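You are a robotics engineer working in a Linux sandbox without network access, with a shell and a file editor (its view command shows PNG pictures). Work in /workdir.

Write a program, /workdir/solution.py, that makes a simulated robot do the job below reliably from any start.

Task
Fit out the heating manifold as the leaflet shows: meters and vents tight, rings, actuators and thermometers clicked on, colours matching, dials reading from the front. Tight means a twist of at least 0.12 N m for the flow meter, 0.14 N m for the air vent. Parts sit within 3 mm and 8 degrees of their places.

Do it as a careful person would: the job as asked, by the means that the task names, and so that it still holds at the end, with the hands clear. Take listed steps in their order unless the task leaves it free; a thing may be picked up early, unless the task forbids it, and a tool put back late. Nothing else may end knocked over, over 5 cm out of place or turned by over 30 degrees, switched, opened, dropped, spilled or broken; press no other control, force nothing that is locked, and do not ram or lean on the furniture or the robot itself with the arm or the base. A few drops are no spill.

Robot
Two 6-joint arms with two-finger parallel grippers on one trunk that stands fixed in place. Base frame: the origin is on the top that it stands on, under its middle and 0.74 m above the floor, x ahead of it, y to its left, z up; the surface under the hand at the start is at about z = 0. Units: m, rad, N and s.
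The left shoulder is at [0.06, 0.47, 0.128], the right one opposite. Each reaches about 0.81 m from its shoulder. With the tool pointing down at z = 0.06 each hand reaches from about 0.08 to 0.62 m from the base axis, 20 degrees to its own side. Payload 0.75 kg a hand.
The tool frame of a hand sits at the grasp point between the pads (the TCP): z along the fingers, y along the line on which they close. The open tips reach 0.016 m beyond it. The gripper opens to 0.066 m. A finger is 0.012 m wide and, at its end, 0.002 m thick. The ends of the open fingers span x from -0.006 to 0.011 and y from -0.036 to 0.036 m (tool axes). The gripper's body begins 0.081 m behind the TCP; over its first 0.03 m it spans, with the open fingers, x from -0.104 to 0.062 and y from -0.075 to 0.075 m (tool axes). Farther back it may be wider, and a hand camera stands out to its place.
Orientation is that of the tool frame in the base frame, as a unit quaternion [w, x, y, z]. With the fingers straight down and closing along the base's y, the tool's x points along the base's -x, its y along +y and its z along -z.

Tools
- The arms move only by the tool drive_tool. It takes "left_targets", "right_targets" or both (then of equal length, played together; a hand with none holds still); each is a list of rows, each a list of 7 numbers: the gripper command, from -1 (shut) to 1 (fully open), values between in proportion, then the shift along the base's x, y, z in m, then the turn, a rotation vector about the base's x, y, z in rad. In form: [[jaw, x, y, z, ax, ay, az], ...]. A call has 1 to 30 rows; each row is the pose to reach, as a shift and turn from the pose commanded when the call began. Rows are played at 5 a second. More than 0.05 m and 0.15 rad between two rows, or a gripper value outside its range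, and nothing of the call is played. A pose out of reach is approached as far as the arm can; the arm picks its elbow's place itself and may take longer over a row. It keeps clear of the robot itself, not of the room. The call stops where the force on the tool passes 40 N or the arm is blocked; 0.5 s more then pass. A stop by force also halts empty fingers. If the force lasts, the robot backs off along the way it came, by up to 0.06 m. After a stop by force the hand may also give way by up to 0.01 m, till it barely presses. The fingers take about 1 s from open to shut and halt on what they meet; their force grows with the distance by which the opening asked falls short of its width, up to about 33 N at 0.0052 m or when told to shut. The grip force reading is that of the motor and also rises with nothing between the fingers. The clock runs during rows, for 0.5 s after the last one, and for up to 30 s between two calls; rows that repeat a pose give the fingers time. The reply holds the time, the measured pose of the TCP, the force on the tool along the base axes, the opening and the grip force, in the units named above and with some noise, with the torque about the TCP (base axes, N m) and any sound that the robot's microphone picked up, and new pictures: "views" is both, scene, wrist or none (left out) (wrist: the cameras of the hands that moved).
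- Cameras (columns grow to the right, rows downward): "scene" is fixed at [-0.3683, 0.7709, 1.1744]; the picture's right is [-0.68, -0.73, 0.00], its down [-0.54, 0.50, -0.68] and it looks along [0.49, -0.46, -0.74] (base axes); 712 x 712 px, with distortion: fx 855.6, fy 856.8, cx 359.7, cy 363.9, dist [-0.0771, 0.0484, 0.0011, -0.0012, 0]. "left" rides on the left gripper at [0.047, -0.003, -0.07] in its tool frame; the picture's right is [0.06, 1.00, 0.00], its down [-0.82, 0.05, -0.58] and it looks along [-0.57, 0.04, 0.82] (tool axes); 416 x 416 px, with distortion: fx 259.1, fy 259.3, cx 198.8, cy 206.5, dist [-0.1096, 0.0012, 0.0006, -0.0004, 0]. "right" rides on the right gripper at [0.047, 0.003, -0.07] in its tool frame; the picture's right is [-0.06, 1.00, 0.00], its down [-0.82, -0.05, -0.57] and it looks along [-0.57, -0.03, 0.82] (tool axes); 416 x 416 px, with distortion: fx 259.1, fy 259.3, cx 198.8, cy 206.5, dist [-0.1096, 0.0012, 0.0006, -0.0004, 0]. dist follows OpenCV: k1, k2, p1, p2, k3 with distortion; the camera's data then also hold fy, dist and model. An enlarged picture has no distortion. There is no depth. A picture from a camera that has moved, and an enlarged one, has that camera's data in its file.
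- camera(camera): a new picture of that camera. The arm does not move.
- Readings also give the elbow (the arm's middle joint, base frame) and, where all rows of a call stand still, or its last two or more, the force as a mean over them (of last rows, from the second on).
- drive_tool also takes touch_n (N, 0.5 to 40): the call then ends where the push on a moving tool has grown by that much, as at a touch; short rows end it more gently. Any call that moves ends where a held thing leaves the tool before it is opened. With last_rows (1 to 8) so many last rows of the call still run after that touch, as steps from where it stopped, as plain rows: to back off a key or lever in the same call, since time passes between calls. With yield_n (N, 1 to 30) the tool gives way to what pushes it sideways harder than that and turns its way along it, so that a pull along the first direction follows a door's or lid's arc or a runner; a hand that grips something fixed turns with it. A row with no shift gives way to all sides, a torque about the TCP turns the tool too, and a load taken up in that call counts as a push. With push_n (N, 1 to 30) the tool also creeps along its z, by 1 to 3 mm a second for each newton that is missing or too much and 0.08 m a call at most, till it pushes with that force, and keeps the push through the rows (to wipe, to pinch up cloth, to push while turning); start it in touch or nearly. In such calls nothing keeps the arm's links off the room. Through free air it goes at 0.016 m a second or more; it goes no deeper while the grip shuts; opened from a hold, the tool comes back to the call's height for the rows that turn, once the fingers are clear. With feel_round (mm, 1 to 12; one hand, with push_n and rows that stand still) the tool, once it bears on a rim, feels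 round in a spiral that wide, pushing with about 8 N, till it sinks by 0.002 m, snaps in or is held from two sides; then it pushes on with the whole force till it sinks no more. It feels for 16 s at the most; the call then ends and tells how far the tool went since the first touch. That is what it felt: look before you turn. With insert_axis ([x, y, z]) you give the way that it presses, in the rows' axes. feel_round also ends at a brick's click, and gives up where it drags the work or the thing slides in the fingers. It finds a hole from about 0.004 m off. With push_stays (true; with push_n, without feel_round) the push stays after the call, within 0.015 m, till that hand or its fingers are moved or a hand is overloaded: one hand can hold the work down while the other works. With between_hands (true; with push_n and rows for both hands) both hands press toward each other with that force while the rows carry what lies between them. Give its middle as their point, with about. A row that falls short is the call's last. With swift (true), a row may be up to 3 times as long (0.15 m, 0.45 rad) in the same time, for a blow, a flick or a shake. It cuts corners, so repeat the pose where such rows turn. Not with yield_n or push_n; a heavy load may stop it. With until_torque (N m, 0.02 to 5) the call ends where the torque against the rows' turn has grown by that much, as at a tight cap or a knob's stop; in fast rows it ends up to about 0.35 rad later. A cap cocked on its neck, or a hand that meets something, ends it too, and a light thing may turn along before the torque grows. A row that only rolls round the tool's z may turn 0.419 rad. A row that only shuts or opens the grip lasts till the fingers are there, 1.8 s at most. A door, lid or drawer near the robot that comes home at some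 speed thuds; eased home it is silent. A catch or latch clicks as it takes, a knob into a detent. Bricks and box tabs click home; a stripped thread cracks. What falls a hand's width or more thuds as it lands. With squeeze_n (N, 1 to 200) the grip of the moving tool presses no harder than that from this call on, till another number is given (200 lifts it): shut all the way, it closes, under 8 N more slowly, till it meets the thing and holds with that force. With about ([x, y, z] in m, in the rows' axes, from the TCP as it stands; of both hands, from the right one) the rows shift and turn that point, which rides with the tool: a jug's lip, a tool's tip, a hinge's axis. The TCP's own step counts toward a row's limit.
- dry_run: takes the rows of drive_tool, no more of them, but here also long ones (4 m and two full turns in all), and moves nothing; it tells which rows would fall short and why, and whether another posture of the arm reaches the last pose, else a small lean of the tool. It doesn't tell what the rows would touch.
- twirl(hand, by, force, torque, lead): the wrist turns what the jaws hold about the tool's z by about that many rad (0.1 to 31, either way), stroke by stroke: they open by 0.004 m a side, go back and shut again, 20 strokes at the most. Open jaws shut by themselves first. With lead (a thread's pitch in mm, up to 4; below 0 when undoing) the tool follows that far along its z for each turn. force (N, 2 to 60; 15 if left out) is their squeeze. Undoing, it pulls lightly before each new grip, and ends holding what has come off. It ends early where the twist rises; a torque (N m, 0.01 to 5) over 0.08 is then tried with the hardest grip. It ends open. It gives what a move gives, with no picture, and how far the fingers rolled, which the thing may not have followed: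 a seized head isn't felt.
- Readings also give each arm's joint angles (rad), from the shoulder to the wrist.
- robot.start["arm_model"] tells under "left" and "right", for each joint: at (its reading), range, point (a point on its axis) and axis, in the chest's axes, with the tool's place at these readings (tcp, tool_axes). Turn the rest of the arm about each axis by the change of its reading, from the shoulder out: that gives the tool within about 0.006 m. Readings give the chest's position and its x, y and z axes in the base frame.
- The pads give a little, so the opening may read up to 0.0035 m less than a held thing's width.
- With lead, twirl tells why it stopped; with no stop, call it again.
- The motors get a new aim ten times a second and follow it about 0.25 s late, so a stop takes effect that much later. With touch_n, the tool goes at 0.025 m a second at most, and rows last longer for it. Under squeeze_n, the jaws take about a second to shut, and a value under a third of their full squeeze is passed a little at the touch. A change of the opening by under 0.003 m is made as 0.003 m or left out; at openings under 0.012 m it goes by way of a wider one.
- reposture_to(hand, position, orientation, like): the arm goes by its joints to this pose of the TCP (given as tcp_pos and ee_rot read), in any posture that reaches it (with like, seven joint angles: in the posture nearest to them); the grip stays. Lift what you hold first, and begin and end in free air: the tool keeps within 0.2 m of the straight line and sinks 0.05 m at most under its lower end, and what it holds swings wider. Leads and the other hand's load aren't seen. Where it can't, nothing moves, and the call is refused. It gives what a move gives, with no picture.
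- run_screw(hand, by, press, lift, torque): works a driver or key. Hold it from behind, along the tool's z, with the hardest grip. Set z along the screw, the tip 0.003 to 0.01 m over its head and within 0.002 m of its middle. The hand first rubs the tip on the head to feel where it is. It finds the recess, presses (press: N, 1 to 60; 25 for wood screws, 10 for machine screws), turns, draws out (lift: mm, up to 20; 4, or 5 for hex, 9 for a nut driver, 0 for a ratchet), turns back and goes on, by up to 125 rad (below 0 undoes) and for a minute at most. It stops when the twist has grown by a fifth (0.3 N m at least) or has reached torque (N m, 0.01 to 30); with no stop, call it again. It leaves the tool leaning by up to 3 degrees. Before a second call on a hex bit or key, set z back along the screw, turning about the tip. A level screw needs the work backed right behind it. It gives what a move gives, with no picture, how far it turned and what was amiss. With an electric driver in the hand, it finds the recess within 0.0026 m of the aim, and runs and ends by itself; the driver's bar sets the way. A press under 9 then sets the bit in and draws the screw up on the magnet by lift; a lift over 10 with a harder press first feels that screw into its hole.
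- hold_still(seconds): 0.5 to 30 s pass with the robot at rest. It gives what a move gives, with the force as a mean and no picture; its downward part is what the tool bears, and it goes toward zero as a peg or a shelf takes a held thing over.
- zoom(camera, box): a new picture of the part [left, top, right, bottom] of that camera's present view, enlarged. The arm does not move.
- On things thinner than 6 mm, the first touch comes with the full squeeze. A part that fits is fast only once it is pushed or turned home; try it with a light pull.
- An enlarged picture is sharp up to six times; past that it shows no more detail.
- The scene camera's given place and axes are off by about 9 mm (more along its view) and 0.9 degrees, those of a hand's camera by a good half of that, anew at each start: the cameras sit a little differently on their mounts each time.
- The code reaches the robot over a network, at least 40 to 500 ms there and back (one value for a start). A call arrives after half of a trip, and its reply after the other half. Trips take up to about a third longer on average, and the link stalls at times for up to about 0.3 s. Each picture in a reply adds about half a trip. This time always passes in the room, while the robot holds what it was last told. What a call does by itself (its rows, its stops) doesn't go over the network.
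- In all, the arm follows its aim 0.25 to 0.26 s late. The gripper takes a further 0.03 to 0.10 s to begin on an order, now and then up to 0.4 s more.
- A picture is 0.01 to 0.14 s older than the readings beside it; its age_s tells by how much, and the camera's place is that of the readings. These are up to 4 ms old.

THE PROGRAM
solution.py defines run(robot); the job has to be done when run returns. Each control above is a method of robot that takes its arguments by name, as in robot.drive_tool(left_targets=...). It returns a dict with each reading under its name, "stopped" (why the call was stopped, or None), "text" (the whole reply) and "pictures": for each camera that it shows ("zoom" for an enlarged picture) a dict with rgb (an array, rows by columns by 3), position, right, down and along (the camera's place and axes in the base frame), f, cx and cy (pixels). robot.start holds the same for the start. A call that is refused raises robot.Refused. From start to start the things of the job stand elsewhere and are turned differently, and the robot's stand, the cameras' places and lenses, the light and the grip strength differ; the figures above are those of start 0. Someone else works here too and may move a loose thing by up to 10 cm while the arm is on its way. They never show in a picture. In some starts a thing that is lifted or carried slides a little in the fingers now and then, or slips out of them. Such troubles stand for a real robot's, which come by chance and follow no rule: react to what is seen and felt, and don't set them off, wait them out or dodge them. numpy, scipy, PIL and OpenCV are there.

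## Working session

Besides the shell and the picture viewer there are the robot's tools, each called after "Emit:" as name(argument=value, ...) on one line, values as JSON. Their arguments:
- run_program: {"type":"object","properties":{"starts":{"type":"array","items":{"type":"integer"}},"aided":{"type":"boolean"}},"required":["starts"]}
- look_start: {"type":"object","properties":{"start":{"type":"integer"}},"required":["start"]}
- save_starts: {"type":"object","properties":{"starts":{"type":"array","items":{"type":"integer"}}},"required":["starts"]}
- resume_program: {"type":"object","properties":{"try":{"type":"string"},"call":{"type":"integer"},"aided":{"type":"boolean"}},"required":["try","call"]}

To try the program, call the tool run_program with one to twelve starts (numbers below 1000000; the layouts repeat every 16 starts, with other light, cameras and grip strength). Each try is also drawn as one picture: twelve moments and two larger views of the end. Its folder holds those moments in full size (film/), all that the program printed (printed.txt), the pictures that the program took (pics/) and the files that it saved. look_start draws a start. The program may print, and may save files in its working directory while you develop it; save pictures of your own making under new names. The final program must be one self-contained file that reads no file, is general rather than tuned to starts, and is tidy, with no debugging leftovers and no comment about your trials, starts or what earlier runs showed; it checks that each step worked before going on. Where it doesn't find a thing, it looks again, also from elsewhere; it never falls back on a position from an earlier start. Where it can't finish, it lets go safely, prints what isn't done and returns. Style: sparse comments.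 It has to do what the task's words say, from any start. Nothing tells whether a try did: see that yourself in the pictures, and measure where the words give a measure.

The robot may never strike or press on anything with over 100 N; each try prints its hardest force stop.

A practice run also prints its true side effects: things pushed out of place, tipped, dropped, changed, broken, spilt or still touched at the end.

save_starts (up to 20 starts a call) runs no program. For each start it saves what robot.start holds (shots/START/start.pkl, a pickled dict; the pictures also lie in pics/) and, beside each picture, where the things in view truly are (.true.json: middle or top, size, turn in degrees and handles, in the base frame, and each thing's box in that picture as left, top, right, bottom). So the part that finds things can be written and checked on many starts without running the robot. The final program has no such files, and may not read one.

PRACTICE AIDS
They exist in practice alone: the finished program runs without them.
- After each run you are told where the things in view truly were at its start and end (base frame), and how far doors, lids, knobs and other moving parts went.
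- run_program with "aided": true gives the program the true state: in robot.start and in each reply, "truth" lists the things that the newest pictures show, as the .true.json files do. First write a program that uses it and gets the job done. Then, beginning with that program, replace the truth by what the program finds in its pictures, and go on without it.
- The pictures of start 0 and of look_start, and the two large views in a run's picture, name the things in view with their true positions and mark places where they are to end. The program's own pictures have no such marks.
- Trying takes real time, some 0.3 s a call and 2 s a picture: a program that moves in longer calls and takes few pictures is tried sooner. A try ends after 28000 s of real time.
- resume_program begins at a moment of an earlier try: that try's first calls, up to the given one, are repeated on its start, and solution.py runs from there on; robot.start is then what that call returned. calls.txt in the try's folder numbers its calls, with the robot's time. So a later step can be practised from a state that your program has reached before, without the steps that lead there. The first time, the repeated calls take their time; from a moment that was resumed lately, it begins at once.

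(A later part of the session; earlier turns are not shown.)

```bash
cd /workdir; cat src/e_world.py
```

```text
# ---------------------------------------------------------------- what is where

class Thing:
    def __init__(self, kind, pose):
        self.kind, self.pose = kind, pose
        self.range = np.inf
        self.site = None
        self.held = False
        self.dial_read = False

    @property
    def body(self):
        return self.kind.solids, self.pose

    @property
    def middle(self):
        return self.pose(EZ * self.kind.height / 2)

    @property
    def upright(self):
        return self.pose.axis[2] > 0.97

    @property
    def loose(self):
        return self.site is None and not self.held


class Site:
    """The place of a part; under is the site of the part that carries it."""

    def __init__(self, kind, name, manifold, x, y, under=None):
        self.kind, self.name, self.under = kind, f"{kind.name} {name}", under
        self.pose = manifold * Pose([x * MM, y * MM, kind.seat])
        self.thing = None
        self.clicked = self.done = False


def locate(view, parts, others, starts, shift, turn):
    """The best fit and pose of some bodies that stand together on the table, from several starts."""
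    results = []
    for x, y, yaw in starts:
        pose = Pose([x, y, 0], rot(EZ * yaw))
        for wide in (True, False):
            bodies = [(solids, pose * at) for solids, at in parts] + others
            play = freedom([shift, shift, 0], [0, 0, turn]) if wide else freedom(0.007, [0.012, 0.012, 0.03])
            fit = Fit(view, bodies, range(len(parts)), pose.p, play, 4 if wide else 3)
            fit.search((12, 8, 5), 3000) if wide else fit.search((4,), 400).refine()
            pose = fit.motion() * pose
        results.append((fit, pose))
    return max(results, key=lambda result: result[0].count * result[0].share)


def flat(view, pose):
    """The pose on the table that looks the same from this view."""
    return Pose(view.on_level(view.project(pose.p), 0), rot(EZ * pose.yaw))


def dial_angle(view, pose, others):
    """How far the top of a dial's scale is turned from the x axis of its pose, or None if it can't be read."""
    angles = np.radians(np.arange(-180, 180, 1.5))

    def bumps(degrees, width):
        return np.exp(-0.5 * (wrap(angles[:, None] - np.radians(degrees)) / np.radians(width)) ** 2).sum(1)

    ticks, figures = bumps(range(-120, 121, 15), 2.2), bumps(range(-180, 180, 60), [11, 11, 11, 11, 11, 6])
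    match, seen = 0, 0
    for radius, print_ in [(r, figures) for r in (8.5, 9.7, 10.9)] + [(r, ticks) for r in (14.2, 14.9, 15.6)]:
        points = pose(np.c_[radius * np.cos(angles), radius * np.sin(angles), 33.8 + 0 * angles] * MM)
        uv = view.project(points)
        clear = view.free(uv) & (cast(others, view.pose.p, view.rays(uv))[0] > norm(points[0] - view.pose.p))
        if clear.sum() < 20:
            return None
        ink = -view.sample(uv).max(1)
        ink = (ink - ink[clear].mean()) * clear
        print_ = np.fft.ifftshift(print_ - print_.mean())
        match += np.fft.irfft(np.fft.rfft(unit(ink)) * np.fft.rfft(unit(print_)).conj()) / 6
        seen += clear.mean() / 6
    best = match.argmax()
    rival = match[np.abs(wrap(angles - angles[best])) > 0.15].max()
    return angles[best] if seen > 0.6 and match[best] > max(0.3, 1.08 * rival) else None


class World:
    """The furniture and the parts, in a frame that is tied to the manifold as the scene camera first saw it."""

    def __init__(self):
        self.solids = manifold_solids()
        self.manifold = self.easel = self.tray = None
        self.robot = []
        self.things, self.sites, self.present = [], [], []
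        self.last_seen = {}

    def furniture(self):
        pieces = [(self.solids, self.manifold), (EASEL, self.easel), (TRAY, self.tray)]
        return [piece for piece in pieces if piece[1] is not None]

    def bodies(self, but=None):
        return self.furniture() + [thing.body for thing in self.things if thing is not but]

    def loose(self, kind):
        return [thing for thing in self.things if thing.kind is kind and thing.loose]

    def missing(self, kind):
        return max(kind.count - sum(thing.kind is kind for thing in self.things), 0)

    def lose(self, thing):
        self.things.remove(thing)
        self.last_seen[thing.kind] = thing.middle
        if thing.site:
            thing.site.thing, thing.site.clicked, thing.site.done = None, False, False

    # ---- furniture

    def find_furniture(self, view):
        dark = ndimage.binary_opening(view.rgb.max(2) < 0.55 * np.median(view.rgb.max(2)), iterations=5)
        view.blocked = ndimage.binary_dilation(dark, iterations=3)
        fit, pose = locate(view, [(self.solids, Pose())], [],
                           [(0.3, y, 0) for y in (-0.2, -0.08, 0.04, 0.16, 0.28)], 0.06, 0.2)
        if fit.count < 250 or fit.share < 0.5:
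            return False
        self.manifold, self.easel = flat(view, pose), None
        view.pose = self.manifold * pose.inv() * view.pose
        starts = [(*self.manifold([0.16, y, 0])[:2], self.manifold.yaw + turn)
                  for y in (-0.08, 0, 0.08) for turn in (-0.25, 0, 0.25)]
        fit, pose = locate(view, [(EASEL, Pose())], self.furniture(), starts, 0.05, 0.12)
        if fit.count < 50:
            return False
        self.easel = flat(view, pose)
        self.find_tray(view)
        return True

    def find_tray(self, view):
        stock = [THERMOMETERS["blue"], THERMOMETERS["red"], VENT, VENT] + [METER] * 4
        parts = [(TRAY, Pose())] + [(kind.solids, Pose(slot + EZ * (TRAY_TOP - kind.stem)))
                                    for kind, slot in zip(stock, SLOTS)]
        starts = [(x, y, yaw) for x in (0.27, 0.41) for y in (0.22, 0.33, 0.44, 0.55, 0.66) for yaw in (-0.3, 0.3)
                  if view.free(view.project([x, y, TRAY_TOP]))]
        if starts:
            fit, pose = locate(view, parts, self.furniture(), starts, 0.04, 0.2)
            if fit.count > 150 and fit.share > 0.6:
                self.tray = flat(view, pose)

    def follow_tray(self, view, hand):
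        """Keeps the tray's pose up to date, with the parts that stand in it."""
        if view.inside(view.project(self.tray.p), 40) and norm(view.pose.p - self.tray.p) < 0.45:
            fit = Fit(view, self.bodies() + hand, [2], self.tray.p, freedom([0.003, 0.003, 0], [0, 0, 0.02]), 4)
            if fit.refine((5, 3, 2)).count > 60 and fit.share > 0.6:
                self.tray = fit.motion() * self.tray

    def read_labels(self, views):
        """The colour of each station's label."""
        misfit = np.zeros((len(STATIONS), len(ROOMS)))
        for view in views:
            for row, y in zip(misfit, STATIONS):
                spots = [(x, y + dy, 4.2) for x in (-92, -89, -82, -79) for dy in range(-20, 21, 4)]
                patch = Patch(view, [(self.solids, self.manifold)], view.project(self.manifold(np.array(spots) * MM)))
                row += patch.misfit[patch.seen][:, [STUFF.index(colour) for colour in ROOMS]].sum(0)
        rooms = [ROOMS[k] for k in linear_sum_assignment(misfit)[1]]
        self.solids = manifold_solids(rooms)
        return rooms

    def lay_out(self, rooms):
        """The sites in the leaflet's order."""
        def site(kind, name, x, y, under=None):
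            self.sites.append(Site(kind, name, self.manifold, x, y, under))
            return self.sites[-1]

        stations = list(zip(rooms, STATIONS))
        meters = [(room, y, site(METER, "for " + room, ROW, y)) for room, y in stations[::-1]]
        site(VENT, "on the supply bar", ROW, VENT_Y)
        site(VENT, "on the return bar", -ROW, VENT_Y)
        for room, y, meter in meters:
            site(COLLAR, "for " + room, ROW, y, meter)
        rings = [(room, y, site(RING, "for " + room, -ROW, y)) for room, y in stations]
        for room, y, ring in rings:
            site(ACTUATORS[room], "on its valve", -ROW, y, ring)
        site(THERMOMETERS["red"], "on the supply bar", ROW, WELL_Y)
        site(THERMOMETERS["blue"], "on the return bar", -ROW, WELL_Y)

    def levels(self, p):
        """The heights on which a thing may rest over this point."""
        x, y, _ = self.manifold.inv()(p) / MM
        if self.tray and TRAY[0].distance(self.tray.inv()([[p[0], p[1], 0.01]]))[0] < 0:
            return [TRAY_TOP]
        if EASEL_BULK[0].distance(self.easel.inv()([[p[0], p[1], 0.002]]))[0] < 0:
            return []
        if -97.5 < x < 77.5 and -180 < y < 210:
            return [4 * MM] + [58 * MM] * bool(abs(x) < 65)
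        return [0.0]

    # ---- parts

    def judge(self, view, others, thing, doubt):
        """Fits a resting thing whose place is known within the doubt; its pose there, or None, and if it is in sight."""
        kind, middle = thing.kind, thing.middle
        patch = patch_around(view, others, middle, kind.radius + doubt)
        if patch.gain(thing.body)[2] < 0.45:
            return None, False
        pose = thing.pose
        for play in (freedom([doubt, doubt, 0.0004], [0, 0, 0 if abs(pose.axis[2]) > 0.999 else 0.15]),
                     freedom(0.004, 0.15)):
            fit = Fit(view, [(kind.solids, pose)] + others, [0], middle, play, 2.5)
            pose = fit.search((7, 4), 500).refine((4, 2.5, 1.5)).motion() * pose
            _, gain, in_sight = patch.gain((kind.solids, pose))
            if fit.count >= 18 and fit.share > 0.6 and gain > 0.6 and in_sight > 0.45:
                return pose, True
            if gain < 0.6 or norm(middle - view.pose.p) > 0.2:
                break
        return None, in_sight > 0.75

    def survey(self, view, hand):
        """Checks the loose things that should be in the picture, and adds those that are new."""
        if self.tray is None:
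            self.find_tray(view)
        else:
            self.follow_tray(view, hand)
        present = self.present = []
        for thing in sorted(self.things, key=lambda thing: norm(thing.middle - view.pose.p)):
            distance = norm(thing.middle - view.pose.p)
            if thing.loose and distance < min(SIGHT, 2.5 * thing.range) and in_view(view, thing.middle):
                pose, in_sight = self.judge(view, self.bodies(thing) + hand, thing, 0.003)
                if pose is not None:
                    present.append(thing)
                    if distance < 1.3 * thing.range or norm(pose.p - thing.pose.p) > 0.005:
                        thing.pose, thing.range = pose, distance
                elif in_sight:
                    self.lose(thing)
        for kind, guess in self.guesses(view, hand):
            thing = Thing(kind, guess)
            if any(norm(thing.middle - other.middle) < 0.4 * (kind.width + other.kind.width) for other in present):
                continue
            thing.pose = self.judge(view, self.bodies() + hand, thing, 0.005)[0]
            if thing.pose is None:
                continue
            thing.range = norm(thing.middle - view.pose.p)
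            self.things.append(thing)
            present.append(thing)
        for thing in present:
            if thing.kind.dial and thing.upright and norm(thing.middle - view.pose.p) < 0.2:
                self.read_dial(view, thing, hand)

    def check_site(self, view, site, hand):
        """Measures how high the thing on a site stands; if it is not there, it is loose or lost."""
        thing, kind = site.thing, site.kind
        others = self.bodies(thing) + hand
        pose = Pose([*site.pose.p[:2], thing.pose.p[2]], thing.pose.R)
        fit = Fit(view, [(kind.solids, pose)] + others, [0], pose.p, freedom([0.0004, 0.0004, 0.003], [0.01, 0.01, 0]), 2.5)
        pose = fit.search((4,), 300).refine().motion() * pose
        gain = patch_around(view, others, thing.middle, kind.radius).gain((kind.solids, pose))[1]
        if fit.count >= 15 and fit.share > 0.5 and norm((pose.p - site.pose.p)[:2]) < 0.002:
            thing.pose = Pose([*site.pose.p[:2], pose.p[2]], thing.pose.R)
        elif not (site.clicked and gain > 0):
            thing.site = site.thing = None
            return False
        return True

    def read_dial(self, view, thing, hand):
        angle = dial_angle(view, thing.pose, self.bodies(thing) + hand)
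        if angle is not None:
            thing.pose, thing.dial_read = thing.pose * Pose(R=rot(EZ * angle)), True
        return angle

    def guesses(self, view, hand):
        """Kinds and poses that would account for patches of colour that nothing known explains."""
        kinds = [kind for kind in KINDS if self.missing(kind) or self.loose(kind)]
        grid = np.stack(np.meshgrid(*(np.arange(0, n, 2) for n in view.size)), -1)
        whole = Patch(view, self.bodies() + hand, grid.reshape(-1, 2))
        shape = grid.shape[:2]
        expected = whole.stuff.reshape(shape)
        usual = np.min([np.where(ndimage.binary_dilation(expected == stuff, iterations=2).ravel(),
                                 whole.misfit[:, stuff], np.inf) for stuff in np.unique(expected)], 0)
        floor = view.on_level(grid, 0.02).reshape(-1, 3)
        near = (np.linalg.norm(floor - view.pose.p, axis=1) < SIGHT) & (whole.owner != 1)
        found = []
        for kind in kinds:
            marked = near & (whole.oddness[:, kind.stuff] < 14) & (whole.misfit[:, kind.stuff] < usual - 1)
            labels, count = ndimage.label(ndimage.binary_closing(marked.reshape(shape), iterations=2))
            sizes = np.bincount(labels.ravel() * marked, minlength=count + 1)
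            for label in np.argsort(-sizes[1:])[:8] + 1:
                if sizes[label] < 7:
                    break
                uv = grid.reshape(-1, 2)[(labels.ravel() == label) & marked].mean(0)
                across = kind.width * view.f[0] / 2 / norm(view.on_level(uv, 0.03) - view.pose.p)
                if 0.06 * across ** 2 < sizes[label] < 4 * across ** 2:
                    found += self.postures(view, hand, kind, uv)
        found.sort(key=lambda guess: -guess[0])
        stands = [(site.kind, Pose([*site.pose.p[:2], site.kind.entered])) for site in self.sites
                  if site.thing is None and site.kind in self.last_seen and (site.under is None or site.under.done)]
        stands += [(kind, self.tray * Pose(slot + EZ * (TRAY_TOP - kind.stem)))
                   for kind in kinds if kind.stem and self.tray for slot in SLOTS]
        return [(kind, pose) for kind, pose in stands if self.missing(kind) and in_view(view, pose.p)
                and norm(pose.p - view.pose.p) < SIGHT and whole.gain((kind.solids, pose))[1] > 0.5
                ] + [(kind, pose) for _, kind, pose in found]

    def postures(self, view, hand, kind, uv):
        """The likeliest ways in which a thing rests whose mark shows at this pixel."""
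        around = view.on_level(uv, 0.03)
        patch = patch_around(view, self.bodies() + hand, around, 1.6 * kind.radius, 44)
        turns = [rot(EZ * yaw) @ rot(EY * tilt) for tilt in kind.tilts
                 for yaw in (np.arange(16) * np.pi / 8 if 0.1 < tilt < 3 else [0])]
        guesses = []
        for level in (0.0, 4 * MM, TRAY_TOP, 58 * MM):
            rests = [(R, kind.resting(R, level)) for R in turns]
            rests += [(np.eye(3), level - kind.stem)] * bool(kind.stem and level == TRAY_TOP)
            for R, z in rests:
                mark = view.on_level(uv, z + R[2, 2] * kind.mark)
                pose = Pose(mark - R[:, 2] * kind.mark, R)
                if level not in self.levels(pose(EZ * kind.height / 2)):
                    continue
                shown = patch.rays[cast([(kind.solids, pose)], patch.eye, patch.rays)[1] == kind.stuff]
                if len(shown):
                    pose.p += mark - view.on_level(view.project(patch.eye + shown.mean(0)), mark[2])
                    total, gain, _ = patch.gain((kind.solids, pose))
                    if gain > 0.3:
                        guesses.append((total * kind.radius ** 2 * (1.4 if R[2, 2] > 0.99 else 1), kind, pose))
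        return sorted(guesses, key=lambda guess: -guess[0])[:2]


SIGHT = 0.42


def in_view(view, point):
    off = point - view.pose.p
    return off @ view.pose.axis > 0.6 * norm(off) and view.inside(view.project(point), 8)
```

```bash
cd /workdir; cat src/f_plan.py
```

```text
# ---------------------------------------------------------------- planning

YAWS = np.arange(24) * np.pi / 12
TILTS = (0, 0.2, -0.2, 0.45, -0.45, 0.7, -0.7, 0.87)
PLAY = 12 * MM
MARGINS = np.interp(hand_skin(0)[:, 2], [-0.081, TIP], [0.02, 0.005])
NOWHERE = (np.inf, None)


def cheapest(options):
    return min(options, key=lambda option: option[0], default=NOWHERE)


def slant(hold):
    """The angle between the fingers and the axis of what they hold; 0 for a grip from its top."""
    return float(np.arctan2(hold.axis[0], -hold.axis[2]))


class Room:
    """The obstacles of one moment, without the thing that is being handled."""

    def __init__(self, world, but=None):
        bodies = [(EASEL_BULK if solids is EASEL else solids, pose) for solids, pose in world.bodies(but)] + world.robot
        self.solids = [(solid, pose.inv()) for solids, pose in bodies for solid in solids]
        corners = [pose(solid.corners) for solids, pose in bodies for solid in solids]
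        self.low, self.high = (np.array([limit(c, 0) for c in corners]) for limit in (np.min, np.max))

    def shares(self, points, margins):
        """For the table and each obstacle near by, the smallest share of a margin that the points leave."""
        margins = np.broadcast_to(margins, len(points))
        shares = [np.min(points[:, 2] / margins)]
        low, high = points.min(0) - margins.max(), points.max(0) + margins.max()
        for k in np.flatnonzero(np.all((self.low < high) & (self.high > low), 1)):
            solid, inverse = self.solids[k]
            near = points[:, 2] - margins < self.high[k, 2]
            if near.any():
                shares.append(np.min(solid.distance(inverse(points[near])) / margins[near]))
        return np.minimum(shares, 1)

    def space(self, points):
        return np.min([solid.distance(inverse(points)) for solid, inverse in self.solids], 0)

    def cost(self, arm, tool, opening):
        """How awkward a pose of the hand is; infinite if it is out of reach or collides."""
        q, slack = arm.joints_for(tool, 0)
        if slack < 0.006 or not arm.allows(q):
            return np.inf
        shares = self.shares(tool(hand_skin(opening)), MARGINS)
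        if shares.min() < 0.15:
            return np.inf
        return (3 * np.sum((1 - shares) ** 2) + 3 * (1 + tool.axis[2]) + 0.06 * q[5] ** 2 + 0.2 * q[3] ** 2
                + 20 * max(0.025 - slack, 0) + 2 * max(0.6 - q[4], 0))


def grasps(thing):
    """Poses of the hand that take a thing across its diameter."""
    kind, pose = thing.kind, thing.pose
    for yaw, tilt in itertools.product(YAWS, TILTS):
        tool = hand_pose(pose(EZ * (kind.grip + 5 * MM)), yaw, tilt)
        across = tool.R[:, 1]
        if abs(across @ pose.axis) < 0.135:
            tool = tool.moved(0, swing(across, across - (across @ pose.axis) * pose.axis))
            angle = abs(slant(tool.inv() * pose))
            tool.p -= tool.R @ (2.5 * MM, 0, TIP - (5 + 3 * np.sin(angle)) * MM)
            if angle < 1.2:
                lowest = (pose.inv() * tool)([(-1.5 * MM, 0, TIP), (8.7 * MM, 0, TIP)])[:, 2].min()
                tool.p += pose.axis * max(kind.grip - lowest, 0)
            yield tool


class Plan:
    """Finds the next move that brings a thing nearer to a site: onto it, upright within reach, or onto its side."""

    def __init__(self, world, arms, thing, site, mishaps):
        self.whim = np.random.default_rng(mishaps).uniform(0, 0.4 * mishaps, 1000)
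        self.arms, self.thing, self.kind, self.site = arms, thing, thing.kind, site
        self.room = Room(world, thing)
        self.middle = world.manifold.p
        self.opening = self.kind.width + PLAY
        self.known = {}

    def remembered(self, method, arm, hold):
        yaw = round(heading(hold.inv().R[:, 1]) / 0.1) if self.kind.dial else 0
        key = method.__name__, arm.name, round(slant(hold) / 0.05), yaw
            self.known[key] = method(arm, hold)

    def turned(self, hold, tilt):
        """The orientations in which a held thing can be let go with its axis at this tilt."""
        carried = Pose(R=DOWN) * hold
        turn = swing(carried.axis, [np.copysign(np.sin(tilt), carried.axis[0]), 0, np.cos(tilt)])
        return [rot(EZ * yaw) @ rot(turn) @ carried.R for yaw in YAWS] if norm(turn) < 1.15 else []

    def onto_site(self, arm, hold):
        """Cost and pose of the hand where it lets go of the thing on its site."""
        kind, p = self.kind, self.site.pose.p
        if abs(slant(hold)) > (0.8 if kind.dial else 0.3):
            return NOWHERE
        options = []
        for R in [self.site.pose.R] if kind.dial else self.turned(hold, 0):
            tool = Pose([*p[:2], kind.entered if kind.threaded else kind.seat], R) * hold.inv()
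            if arm.reaches(Pose([*p[:2], kind.rim + 3 * MM], R) * hold.inv(), 0.003):
                blind = 1 + tool.R[:, 0] @ unit((self.middle - p) * (1, 1, 0))
                options.append((self.room.cost(arm, tool, self.opening) + 0.25 * blind, tool))
        return cheapest(options)

    def spots(self, arms):
        """Free places on the table that suit these arms, the best first."""
        grid = np.stack(np.meshgrid(np.arange(0.1, 0.5, 0.02), np.arange(-0.66, 0.66, 0.02), 0), -1).reshape(-1, 3)
        space = np.minimum(self.room.space(grid + 0.002 * EZ), self.room.space(grid + 0.05 * EZ)) - self.kind.radius
        cost = np.linalg.norm(grid - self.thing.pose.p * (1, 1, 0), axis=1) - 30 * np.minimum(space, 0.06)
        for arm in arms:
            reach = np.linalg.norm((grid - arm.shoulder)[:, :2], axis=1)
            cost += 12 * np.maximum(np.abs(reach - 0.36) - 0.08, 0) + 100 * (reach > 0.58)
        cost[space < 0.008] = np.inf
        spots = []
        while len(spots) < 4 and cost.min() < 50:
            spots.append(grid[cost.argmin()])
            cost[np.linalg.norm(grid - spots[-1], axis=1) < 0.035] = np.inf
        return spots

    def onward(self, spot, R):
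        """The cost of going on to the site from an upright stand."""
        key = tuple(spot), round(heading(R[:, 0]) / 0.1) if self.kind.dial else 0
            self.known[key] = self.best(Thing(self.kind, Pose(spot, R)), self.onto_site)[0]

    def onto_table(self, arm, hold):
        finisher = min(self.arms, key=lambda arm: norm(arm.shoulder - self.site.pose.p))
        stands = self.turned(hold, 0) if self.kind.tilts[0] == 0 else []
        for base, arms in ((10, {arm, finisher}), (20, {arm})):
            for spot in self.spots(arms):
                cost, tool = cheapest((self.room.cost(arm, Pose(spot, R) * hold.inv(), self.opening),
                                       Pose(spot, R) * hold.inv()) for R in stands)
                if cost < np.inf and (base > 10 or self.onward(spot, np.eye(3)) < np.inf):
                    return base + cost, tool
        options = []
        for spot, R in itertools.product(self.spots({arm}), self.turned(hold, self.kind.side)):
            tool = Pose(spot + EZ * self.kind.resting(R), R) * hold.inv()
            averted = abs(wrap(heading(R[:, 2]) - heading(arm.shoulder - spot)))
            options.append((30 + 3 * averted + self.room.cost(arm, tool, self.opening), tool))
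        return cheapest(options)

    def best(self, thing, destination):
        """Cost, arm and grasp with which a thing gets to a destination most easily."""
        options = []
        for arm in self.arms:
            if norm((thing.middle - arm.shoulder)[:2]) < 0.72:
                options += [(self.room.cost(arm, tool, self.opening) + whim, arm, tool)
                            for tool, whim in zip(grasps(thing), self.whim)]
        best = np.inf, None, None
        for cost, arm, tool in sorted(options, key=lambda option: option[0]):
            if cost + (10 if destination == self.onto_table else 0) >= best[0]:
                break
            cost += self.remembered(destination, arm, tool.inv() * thing.pose)[0]
            best = min(best, (cost, arm, tool), key=lambda option: option[0])
        return best


def rolls(world, arm, site):
    """The widest range of the last joint through which an arm can turn the thing on a site."""
    room, kind = Room(world, site.thing), site.kind
    p = site.pose.p + EZ * (kind.grip + 2 * MM + TIP)
    angles = np.linspace(2.7, -2.7, 19)
    free = [room.cost(arm, hand_pose(p, heading(p - arm.shoulder) + angle), kind.width + 8 * MM) < np.inf
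            for angle in angles]
    runs, count = ndimage.label(free)
    return max((angles[runs == k + 1] for k in range(count)), key=len, default=[])


def route(world, arm, goal, opening, margin=0.022):
    """Corners of a way to the goal that is no higher and no nearer to the shoulder than it has to be."""
    room, start = Room(world, arm.held), arm.pose
    outline = hand_skin(opening)
    if arm.held:
        outline = np.r_[outline, arm.hold(arm.held.kind.corners)]

    def raised(pose, height, reach=1.0):
        out = (pose.p - arm.shoulder) * (1, 1, 0)
        return pose.moved(EZ * max(height - pose(outline)[:, 2].min(), 0) - unit(out) * max(norm(out) - reach, 0))

    best = 0.1, None
    heights = [0.0] * (norm((goal.p - start.p)[:2]) < 0.03) + [0.08, 0.11, 0.15, 0.19, 0.23]
    for height, reach in itertools.product(heights, (1.0, 0.4, 0.3)):
        corners = [raised(start, height), raised(start, height, reach), raised(goal, height, reach), raised(goal, height)]
        way = arm.way(corners[1:], arm.joints_for(arm.within_reach(corners[0]))[0], 0.025)
        share = 1.0
        for q in way[np.argsort(-np.abs(np.arange(len(way)) - len(way) / 2))]:
            share = min(share, room.shares(arm.true_pose(q)(outline), margin).min())
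            if share <= best[0]:
                break
        if share > best[0]:
            best = share + 0.05, corners + [goal]
        if best[0] >= 1:
            break
    if best[1] is None:
        raise Mishap("no free way")
    return best[1]


def lookout(world, arms, active, points, weights):
    """The arm and pose that show most of the weighted points, and how well each point is seen from there."""
    options = []
    for arm, reach, azimuth, turn in itertools.product(arms, (0.2, 0.3, 0.4, 0.5), np.arange(-5, 6) * 0.33,
                                                       (0, 0.9, -0.9, 1.8, -1.8)):
        tool = hand_pose(arm.shoulder * (1, 1, 0) + rot(EZ * azimuth) @ (reach, 0, 0.175), azimuth + turn, -0.2)
        local = (tool * arm.true_mount).inv()(points)
        distance = np.linalg.norm(local, axis=1)
        seen = np.all(np.abs(local[:, :2]) < 0.7 * local[:, 2:], 1) * np.clip((SIGHT - 0.02 - distance) / 0.08, 0, 1)
        effort = 1 + 0.15 * (arm is not active) + 0.3 * norm(tool.p - arm.pose.p) + 0.02 * abs(turn)
        options.append((seen * np.where(local[:, 1] < 0, 1, 0.5) @ weights / effort, effort, arm, tool, seen))
    room, best, tried = Room(world), (0, None, None, None), 0
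    for _, effort, arm, tool, seen in sorted(options, key=lambda option: -option[0]):
        if arm.reaches(tool) and room.shares(tool(hand_skin(OPEN)), 0.03).min() > 0.99:
            eye = tool(arm.true_mount.p)
            distance = np.linalg.norm(points - eye, axis=1)
            fingers = [(FINGERS[side], tool * Pose(side * EY * OPEN / 2)) for side in (-1, 1)]
            seen = seen * (cast(world.bodies() + fingers, eye, (points - eye) / distance[:, None])[0] > distance)
            best = max(best, (seen @ weights / effort, arm, tool, seen), key=lambda option: option[0])
            tried += 1
            if tried == 14:
                break
    return best[1:]
```

```bash
cd /workdir; cat src/g_job.py
```

```text
# ---------------------------------------------------------------- the job

# Yaw of the hand against its arm, tilt, and distance of the pictures by which an arm is calibrated.
STUDIES = [(0, 0, 0.34), (0.7, -0.1, 0.3), (1.3, -0.35, 0.28), (0, 0.3, 0.36), (-0.7, -0.2, 0.28),
           (-1.3, -0.35, 0.28), (0, -0.3, 0.26)]
SQUEEZE_TO_TURN = 18
TIGHT = 0.17


class Job:
    def __init__(self, robot):
        self.robot = robot
        self.arms = [Arm(robot, name) for name in ("left", "right")]
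        self.active = None
        self.world = World()

    def run(self):
        try:
            self.prepare()
        except (Mishap, self.robot.Refused) as trouble:
            print("Nothing is fitted:", trouble)
            return
        for site in self.world.sites:
            if site.under is None or site.under.done:
                self.fit(site)
        self.finish()

    def finish(self):
        self.attempt(self.park, self.active) or self.attempt(self.park, self.active)
        for site in self.world.sites:
            if not site.done:
                print("Not done:", site.name)

    def attempt(self, step, *arguments):
        try:
            step(*arguments)
            return True
        except (Mishap, self.robot.Refused) as trouble:
            print("Trying again after:", trouble)
        try:
            self.recover(self.active)
        except (Mishap, self.robot.Refused) as trouble:
            print("Could not draw back:", trouble)
        return False

    def recover(self, arm):
        arm.bear(arm.pose)
        if arm.held and not self.grips(arm, arm.held.kind):
            arm.held.pose = arm.pose * arm.hold
            self.world.lose(arm.held)
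            arm.held = None
        if not arm.held and arm.jaw < -0.99 and arm.width > 0.004:
            arm.grip(arm.width + PLAY)
        arm.follow([arm.pose.moved(EZ * np.clip(0.17 - arm.pose.p[2], 0.005, 0.05))], 0.01)
        arm.anchor()

    # ---- getting about and looking

    def travel(self, arm, goal, opening=None):
        if self.active not in (None, arm):
            self.park(self.active)
        self.active = arm
        arm.follow(route(self.world, arm, goal, max(arm.width, opening or 0)), jaw=opening)

    def rest_pose(self, arm, azimuth=0.85):
        azimuth *= np.sign(arm.shoulder[1])
        return hand_pose(arm.shoulder * (1, 1, 0) + rot(EZ * azimuth) @ (0.27, 0, 0.25), azimuth)

    def park(self, arm):
        self.travel(arm, self.rest_pose(arm))

    def look(self, arm, site=None):
        view = arm.look()
        if arm.held:
            arm.held.pose = arm.pose * arm.hold
        arm.sight(view, self.world.bodies() + arm.fingers(), [0], focus=site and site.pose.p + EZ * 0.015)
        if arm.held:
            self.check_hold(arm, view)
        self.world.survey(view, arm.fingers())
        return view

    def prepare(self):
        world = self.world
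        for arm in self.arms:
            arm.anchor()
            azimuth = heading(arm.pose.p - arm.shoulder) * np.sign(arm.shoulder[1])
            arm.follow([self.rest_pose(arm, azimuth), self.rest_pose(arm)], jaw=OPEN)
        for azimuth in (1.5, 0.2, None):
            if world.find_furniture(View(self.robot.camera(camera="scene")["pictures"]["scene"])):
                break
            if azimuth is None:
                raise Mishap("the manifold or its leaflet was not found")
            for arm in self.arms:
                arm.follow([self.rest_pose(arm, azimuth)])
        views = [(view, arm) for arm in self.arms[::-1] for view in self.study(arm)]
        world.robot = [(TRUNK, Pose(np.mean([arm.shoulder for arm in self.arms], 0) * (1, 1, 0)))]
        world.robot += [(ARM_BASE, Pose(arm.shoulder * (1, 1, 0))) for arm in self.arms]
        world.lay_out(world.read_labels([view for view, _ in views]))
        for view, arm in views:
            world.survey(view, arm.fingers(arm.true_pose(view.q)))
        self.search(KINDS)

    def study(self, arm):
        """Calibrates an arm by pictures of its fingers and of the manifold."""
        world, room = self.world, Room(self.world)
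        for aside in (0.06, 0.0, 0.12):
            target = world.manifold([-0.02, aside * np.sign(arm.shoulder[1]), 0.04])
            views = []
            arm.forget()
            for turn, tilt, distance in STUDIES:
                pose = hand_pose(target, heading(target - arm.shoulder) + turn, tilt)
                pose.p -= pose.R @ arm.mount([0, -0.25 * distance, distance])
                pose.p[2] = max(pose.p[2], 0.18)
                margin = 0.03 if views else 0.07
                while norm((pose.p - arm.shoulder)[:2]) > 0.28 and not (
                        arm.reaches(pose, 0.02) and room.shares(pose(hand_skin(OPEN)), margin).min() > 0.99):
                    pose.p -= 0.01 * unit((pose.p - arm.shoulder) * (1, 1, 0))
                self.travel(arm, pose, OPEN)
                view = arm.look()
                if len(views) < 2:
                    arm.sight(view, arm.fingers(Pose()), [0, 1], on_hand=True)
                if arm.sight(view, world.furniture() + arm.fingers(), [0]):
                    views.append(view)
            if len(views) >= 5:
                for view in views:
                    view.pose = arm.camera_model(view.q)[0]
                return views
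        raise Mishap(f"the {arm.name} hand's camera does not make out the manifold")

    def search(self, kinds):
        """Looks from one place after another until no thing of these kinds is missing."""
        world = self.world
        grid = np.stack(np.meshgrid(np.arange(-0.02, 0.66, 0.025), np.arange(-0.85, 0.9, 0.025), 0), -1).reshape(-1, 3)
        points = np.array([p + EZ * (level + 0.012) for p in grid for level in world.levels(p)])
        weights = np.exp(-np.sum(((points - world.manifold.p) / (0.3, 0.55, 1)) ** 2, 1))
        for kind in kinds:
            if kind in world.last_seen:
                weights += 20 * np.exp(-np.sum((points - world.last_seen[kind])[:, :2] ** 2, 1) / 0.11 ** 2)
        for _ in range(36):
            if not any(world.missing(kind) for kind in kinds):
                return
            arm, tool, seen = lookout(world, self.arms, self.active, points, weights)
            weights *= 1 - 0.9 * seen
            if self.attempt(self.travel, arm, tool, OPEN):
                self.look(arm)

    # ---- one part

    def fit(self, site):
        mishaps = 0
        for _ in range(30):
            step = self.deliver if self.active.held else self.fasten if site.thing else self.fetch
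            mishaps += not self.attempt(step, site, mishaps)
            if site.done or mishaps > 7:
                break
        for _ in range(3):
            if self.active.held:
                self.attempt(self.deliver, site, mishaps, True)

    def grips(self, arm, kind):
        return arm.jaw < -0.99 and -0.005 < arm.width - kind.width < 0.003

    def hover(self, tool, thing):
        top = thing.pose(thing.kind.corners)[:, 2].max()
        return tool.moved(EZ * max(top + 0.014 - tool(hand_skin(0))[:, 2].min(), 0.025))

    def choose(self, site, mishaps):
        things = sorted(self.world.loose(site.kind), key=lambda thing: (not thing.upright, norm(thing.middle - site.pose.p)))
        plans = [Plan(self.world, self.arms, thing, site, mishaps) for thing in things]
        for direct in (True, False):
            for plan in plans:
                _, arm, grasp = plan.best(plan.thing, plan.onto_site if direct else plan.onto_table)
                if arm:
                    return plan.thing, arm, grasp
        for thing in things:
            self.world.lose(thing)
        raise Mishap(f"no {site.kind.name} can be taken")

    def fetch(self, site, mishaps):
        world, kind = self.world, site.kind
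        if not world.loose(kind):
            self.search([kind])
            if site.thing:
                return
        thing, arm, grasp = self.choose(site, mishaps)
        before = thing.pose
        self.travel(arm, self.hover(grasp, thing), kind.width + 2 * PLAY)
        self.look(arm)
        if thing not in world.present:
            if thing in world.things:
                world.lose(thing)
            raise Mishap(f"the {kind.name} is not where it was seen")
        if kind.dial and thing.upright and not thing.dial_read:
            raise Mishap("the dial could not be read")
        change = thing.pose.minus(before)
        if norm(change[:3]) > 0.01 or norm(change[3:]) > 0.3:
            return
        grasp = Pose(thing.pose.p, rot(swing(before.axis, thing.pose.axis)) @ before.R) * before.inv() * grasp
        if Room(world, thing).cost(arm, grasp, kind.width + PLAY) == np.inf:
            return
        arm.follow([self.hover(grasp, thing).moved(-0.008 * EZ), grasp.moved(0.006 * EZ)], 0.015, jaw=kind.width + PLAY)
        arm.settle(grasp.moved(0.005 * EZ), 0.002)
        arm.follow([grasp], 0.004)
        arm.settle(grasp, 0.0009)
        arm.grip(0, squeeze_n=200)
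        if not self.grips(arm, kind):
            raise Mishap(f"the fingers did not close on the {kind.name}")
        arm.held, arm.hold, thing.held = thing, arm.pose.inv() * thing.pose, True
        arm.hold.p -= EY * arm.hold(EZ * kind.grip)[1]
        arm.follow([arm.pose.moved(EZ * (kind.stem + 0.012))], 0.01)

    def check_hold(self, arm, view):
        """Measures how the thing lies in the fingers; it may have slid."""
        thing, tool = arm.held, arm.pose
        thing.pose = tool * arm.hold
        bodies, pivot = [thing.body] + self.world.bodies(thing) + arm.fingers(), tool(EZ * 0.01)
        snug = Fit(view, bodies, [0], pivot, freedom([0.0015, 0.0015, 0.0002], 0, thing.pose.R), 2.5).refine()
        slid = Fit(view, bodies, [0], pivot, freedom([0.004, 0.001, 0.004], [0.02, 0.12, 0], tool.R), 2.5)
        slid.search((7, 4), 800).refine()
        differs = (slid.motion() * thing.pose).minus(snug.motion() * thing.pose)
        fit = slid if slid.count > snug.count and (abs(differs[2]) > 0.002 or norm(differs[3:]) > 0.05) else snug
        if fit.count < 15 or fit.share < 0.4:
            return
        thing.pose = fit.motion() * thing.pose
        if thing.kind.dial:
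            self.world.read_dial(view, thing, arm.fingers())
        arm.hold = tool.inv() * thing.pose

    def deliver(self, site, mishaps, set_aside=False):
        arm = self.active
        thing, kind, hold = arm.held, arm.held.kind, arm.hold
        plan = Plan(self.world, self.arms, thing, site, mishaps)
        cost, tool = NOWHERE if set_aside else plan.onto_site(arm, hold)
        direct = cost < np.inf
        if not direct:
            cost, tool = plan.onto_table(arm, hold)
            if cost == np.inf:
                raise Mishap(f"there is no room to set the {kind.name} down")
        goal = tool * hold
        above = Pose([*goal.p[:2], kind.rim if direct else goal.p[2]], goal.R).moved(EZ * 0.016)
        self.travel(arm, above * hold.inv())
        self.look(arm, site if direct else None)
        if not self.grips(arm, kind):
            raise Mishap(f"the {kind.name} has left the fingers")
        change = arm.hold.minus(hold)
        if norm(change[:3]) > 0.005 or norm(change[3:]) > 0.12:
            return
        if direct:
            self.insert(arm, site, goal)
        else:
            self.set_down(arm, goal)

    def align(self, arm, pose, tolerance):
        """Brings the origin of the held thing to a pose just short of where it will touch."""
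        tool = pose * arm.hold.inv()
        arm.follow([tool], 0.008)
        arm.settle(tool, tolerance, arm.hold.p, 6)

    def let_go(self, arm, pose):
        thing = arm.held
        arm.bear(arm.pose)
        arm.grip(thing.kind.width + PLAY)
        thing.pose, thing.held, thing.range, arm.held = pose, False, np.inf, None
        return thing

    def set_down(self, arm, goal):
        self.align(arm, goal.moved(EZ * 0.003), 0.0015)
        arm.follow([goal.moved(EZ * -0.001) * arm.hold.inv()], 0.003, bearing=True)
        arm.bear(goal * arm.hold.inv(), 2)
        rests = arm.pose * arm.hold
        thing = self.let_go(arm, Pose([*rests.p[:2], goal.p[2]], goal.R))
        arm.follow([self.hover(arm.pose, thing)], 0.012)
        self.look(arm)

    def insert(self, arm, site, goal):
        kind = site.kind

        def tool_at(z):
            return Pose([*goal.p[:2], z], goal.R) * arm.hold.inv()

        def height():
            return (arm.pose * arm.hold).p[2]

        arm.sounds = ""
        self.align(arm, Pose([*goal.p[:2], kind.rim + 0.0025], goal.R), 0.0005)
        first = max(kind.entered, kind.rim - 0.009)
        arm.follow([tool_at(first)], 0.003, bearing=True)
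        arm.bear(tool_at(first), 3)
        if height() > (kind.rim + first) / 2:
            arm.feel()
            if height() > (kind.rim + first) / 2 + 0.0005:
                raise Mishap(f"the {kind.name} caught on the rim")
        if kind.entered < first:
            arm.follow([tool_at(kind.entered)], 0.006, bearing=True)
            arm.bear(tool_at(kind.entered), 4)
            if height() > kind.entered + 0.004:
                raise Mishap(f"the {kind.name} stuck on its way")
        if kind.press:
            self.press(arm, (12, 22, 30))
        site.thing = self.let_go(arm, Pose([*goal.p[:2], height()], goal.R))
        site.thing.site, site.clicked = site, "snap" in arm.sounds
        arm.follow([self.hover(arm.pose, site.thing)], 0.012)
        self.inspect(arm, site)

    def press(self, arm, forces):
        pose = arm.pose.moved(EZ * -0.002)
        for force in forces:
            if "snap" not in arm.sounds:
                arm.bear(Pose([*pose.p[:2], min(pose.p[2], arm.pose.p[2] - 0.002)], pose.R), force)

    def inspect(self, arm, site):
        """Checks that the site's thing is there, and measures how high it stands."""
        view = self.look(arm, site)
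        if not self.world.check_site(view, site, arm.fingers()):
            raise Mishap(f"the {site.name} is not in its place")

    def fasten(self, site, mishaps):
        kind = site.kind
        if kind.threaded:
            self.screw(site)
        elif kind.press and not site.clicked:
            self.press_on_top(site, mishaps)
        if site.thing.pose.p[2] > kind.seat + 0.0025 and not site.clicked:
            site.thing.site = site.thing = None
            raise Mishap(f"the {site.name} stands too high")
        site.done = True

    def press_on_top(self, site, mishaps):
        kind, thing = site.kind, site.thing
        room = Room(self.world, thing)
        options = []
        for arm, yaw, tilt in itertools.product(self.arms, YAWS, (0, 0.2, -0.2)):
            tool = hand_pose(thing.pose(EZ * kind.top), yaw, tilt)
            tool.p -= tool.R @ (3.6 * MM - 5 * MM * np.sign(tilt), 0, TIP)
            options.append((room.cost(arm, tool, kind.press) + 3 * abs(tilt) + (arm is not self.active), arm, tool))
        cost, arm, tool = cheapest(options)
        if cost == np.inf:
            raise Mishap(f"the {site.name} cannot be reached")
        self.travel(arm, tool.moved(EZ * 0.018), kind.press)
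        self.look(arm, site)
        arm.sounds = ""
        arm.follow([tool.moved(EZ * 0.003)], 0.008)
        arm.settle(tool.moved(EZ * 0.0025), 0.0008)
        arm.follow([tool.moved(EZ * -0.001)], 0.003, bearing=True)
        self.press(arm, (15, 28, 34, 39, 44))
        site.clicked = "snap" in arm.sounds
        arm.bear(arm.pose)
        arm.follow([tool.moved(EZ * 0.02)], 0.01)
        arm.grip(kind.width + PLAY)
        self.inspect(arm, site)
        if not site.clicked and (mishaps < 2 or thing.pose.p[2] > kind.seat + 0.001):
            raise Mishap(f"the {site.name} did not click")

    def screw(self, site):
        kind, thing = site.kind, site.thing
        angles, arm = max(((rolls(self.world, arm, site), arm) for arm in self.arms),
                          key=lambda option: len(option[0]) - 20 * norm(option[1].shoulder - site.pose.p))
        if len(angles) < 4:
            raise Mishap(f"the {site.name} cannot be turned")
        opening = kind.width + 9 * MM

        def grasp():
            p = np.r_[site.pose.p[:2], max(thing.pose.p[2], kind.seat) + kind.grip + 2 * MM + TIP]
            return hand_pose(p, heading(p - arm.shoulder) + angles[0])

        self.travel(arm, self.hover(grasp(), thing), opening)
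        free = []
        for _ in range(int(90 / (angles[0] - angles[-1]))):
            self.inspect(arm, site)
            high = thing.pose.p[2] > kind.seat + 0.0025
            arm.follow([grasp()], 0.012)
            arm.settle(grasp(), 0.0009)
            arm.grip(0, squeeze_n=SQUEEZE_TO_TURN)
            if not self.grips(arm, kind):
                raise Mishap(f"the fingers did not close on the {site.name}")
            arm.bear(arm.pose.moved(EZ * -0.001 * high), 4 * high)
            tight, first = False, arm.q[5]
            for angle in np.linspace(first, first - (angles[0] - angles[-1]), 3)[1:]:
                arm.roll(angle)
                twist = -arm.torque @ arm.reading.axis
                tight = twist > TIGHT + np.median(free or [0.13])
                if tight:
                    break
                free.append(twist)
            arm.bear(arm.pose)
            arm.grip(opening)
            if tight:
                arm.follow([self.hover(arm.pose, thing)], 0.012)
                return self.inspect(arm, site)
            arm.roll(first)
        raise Mishap(f"the {site.name} does not get tight")


def run(robot):
    Job(robot).run()
```

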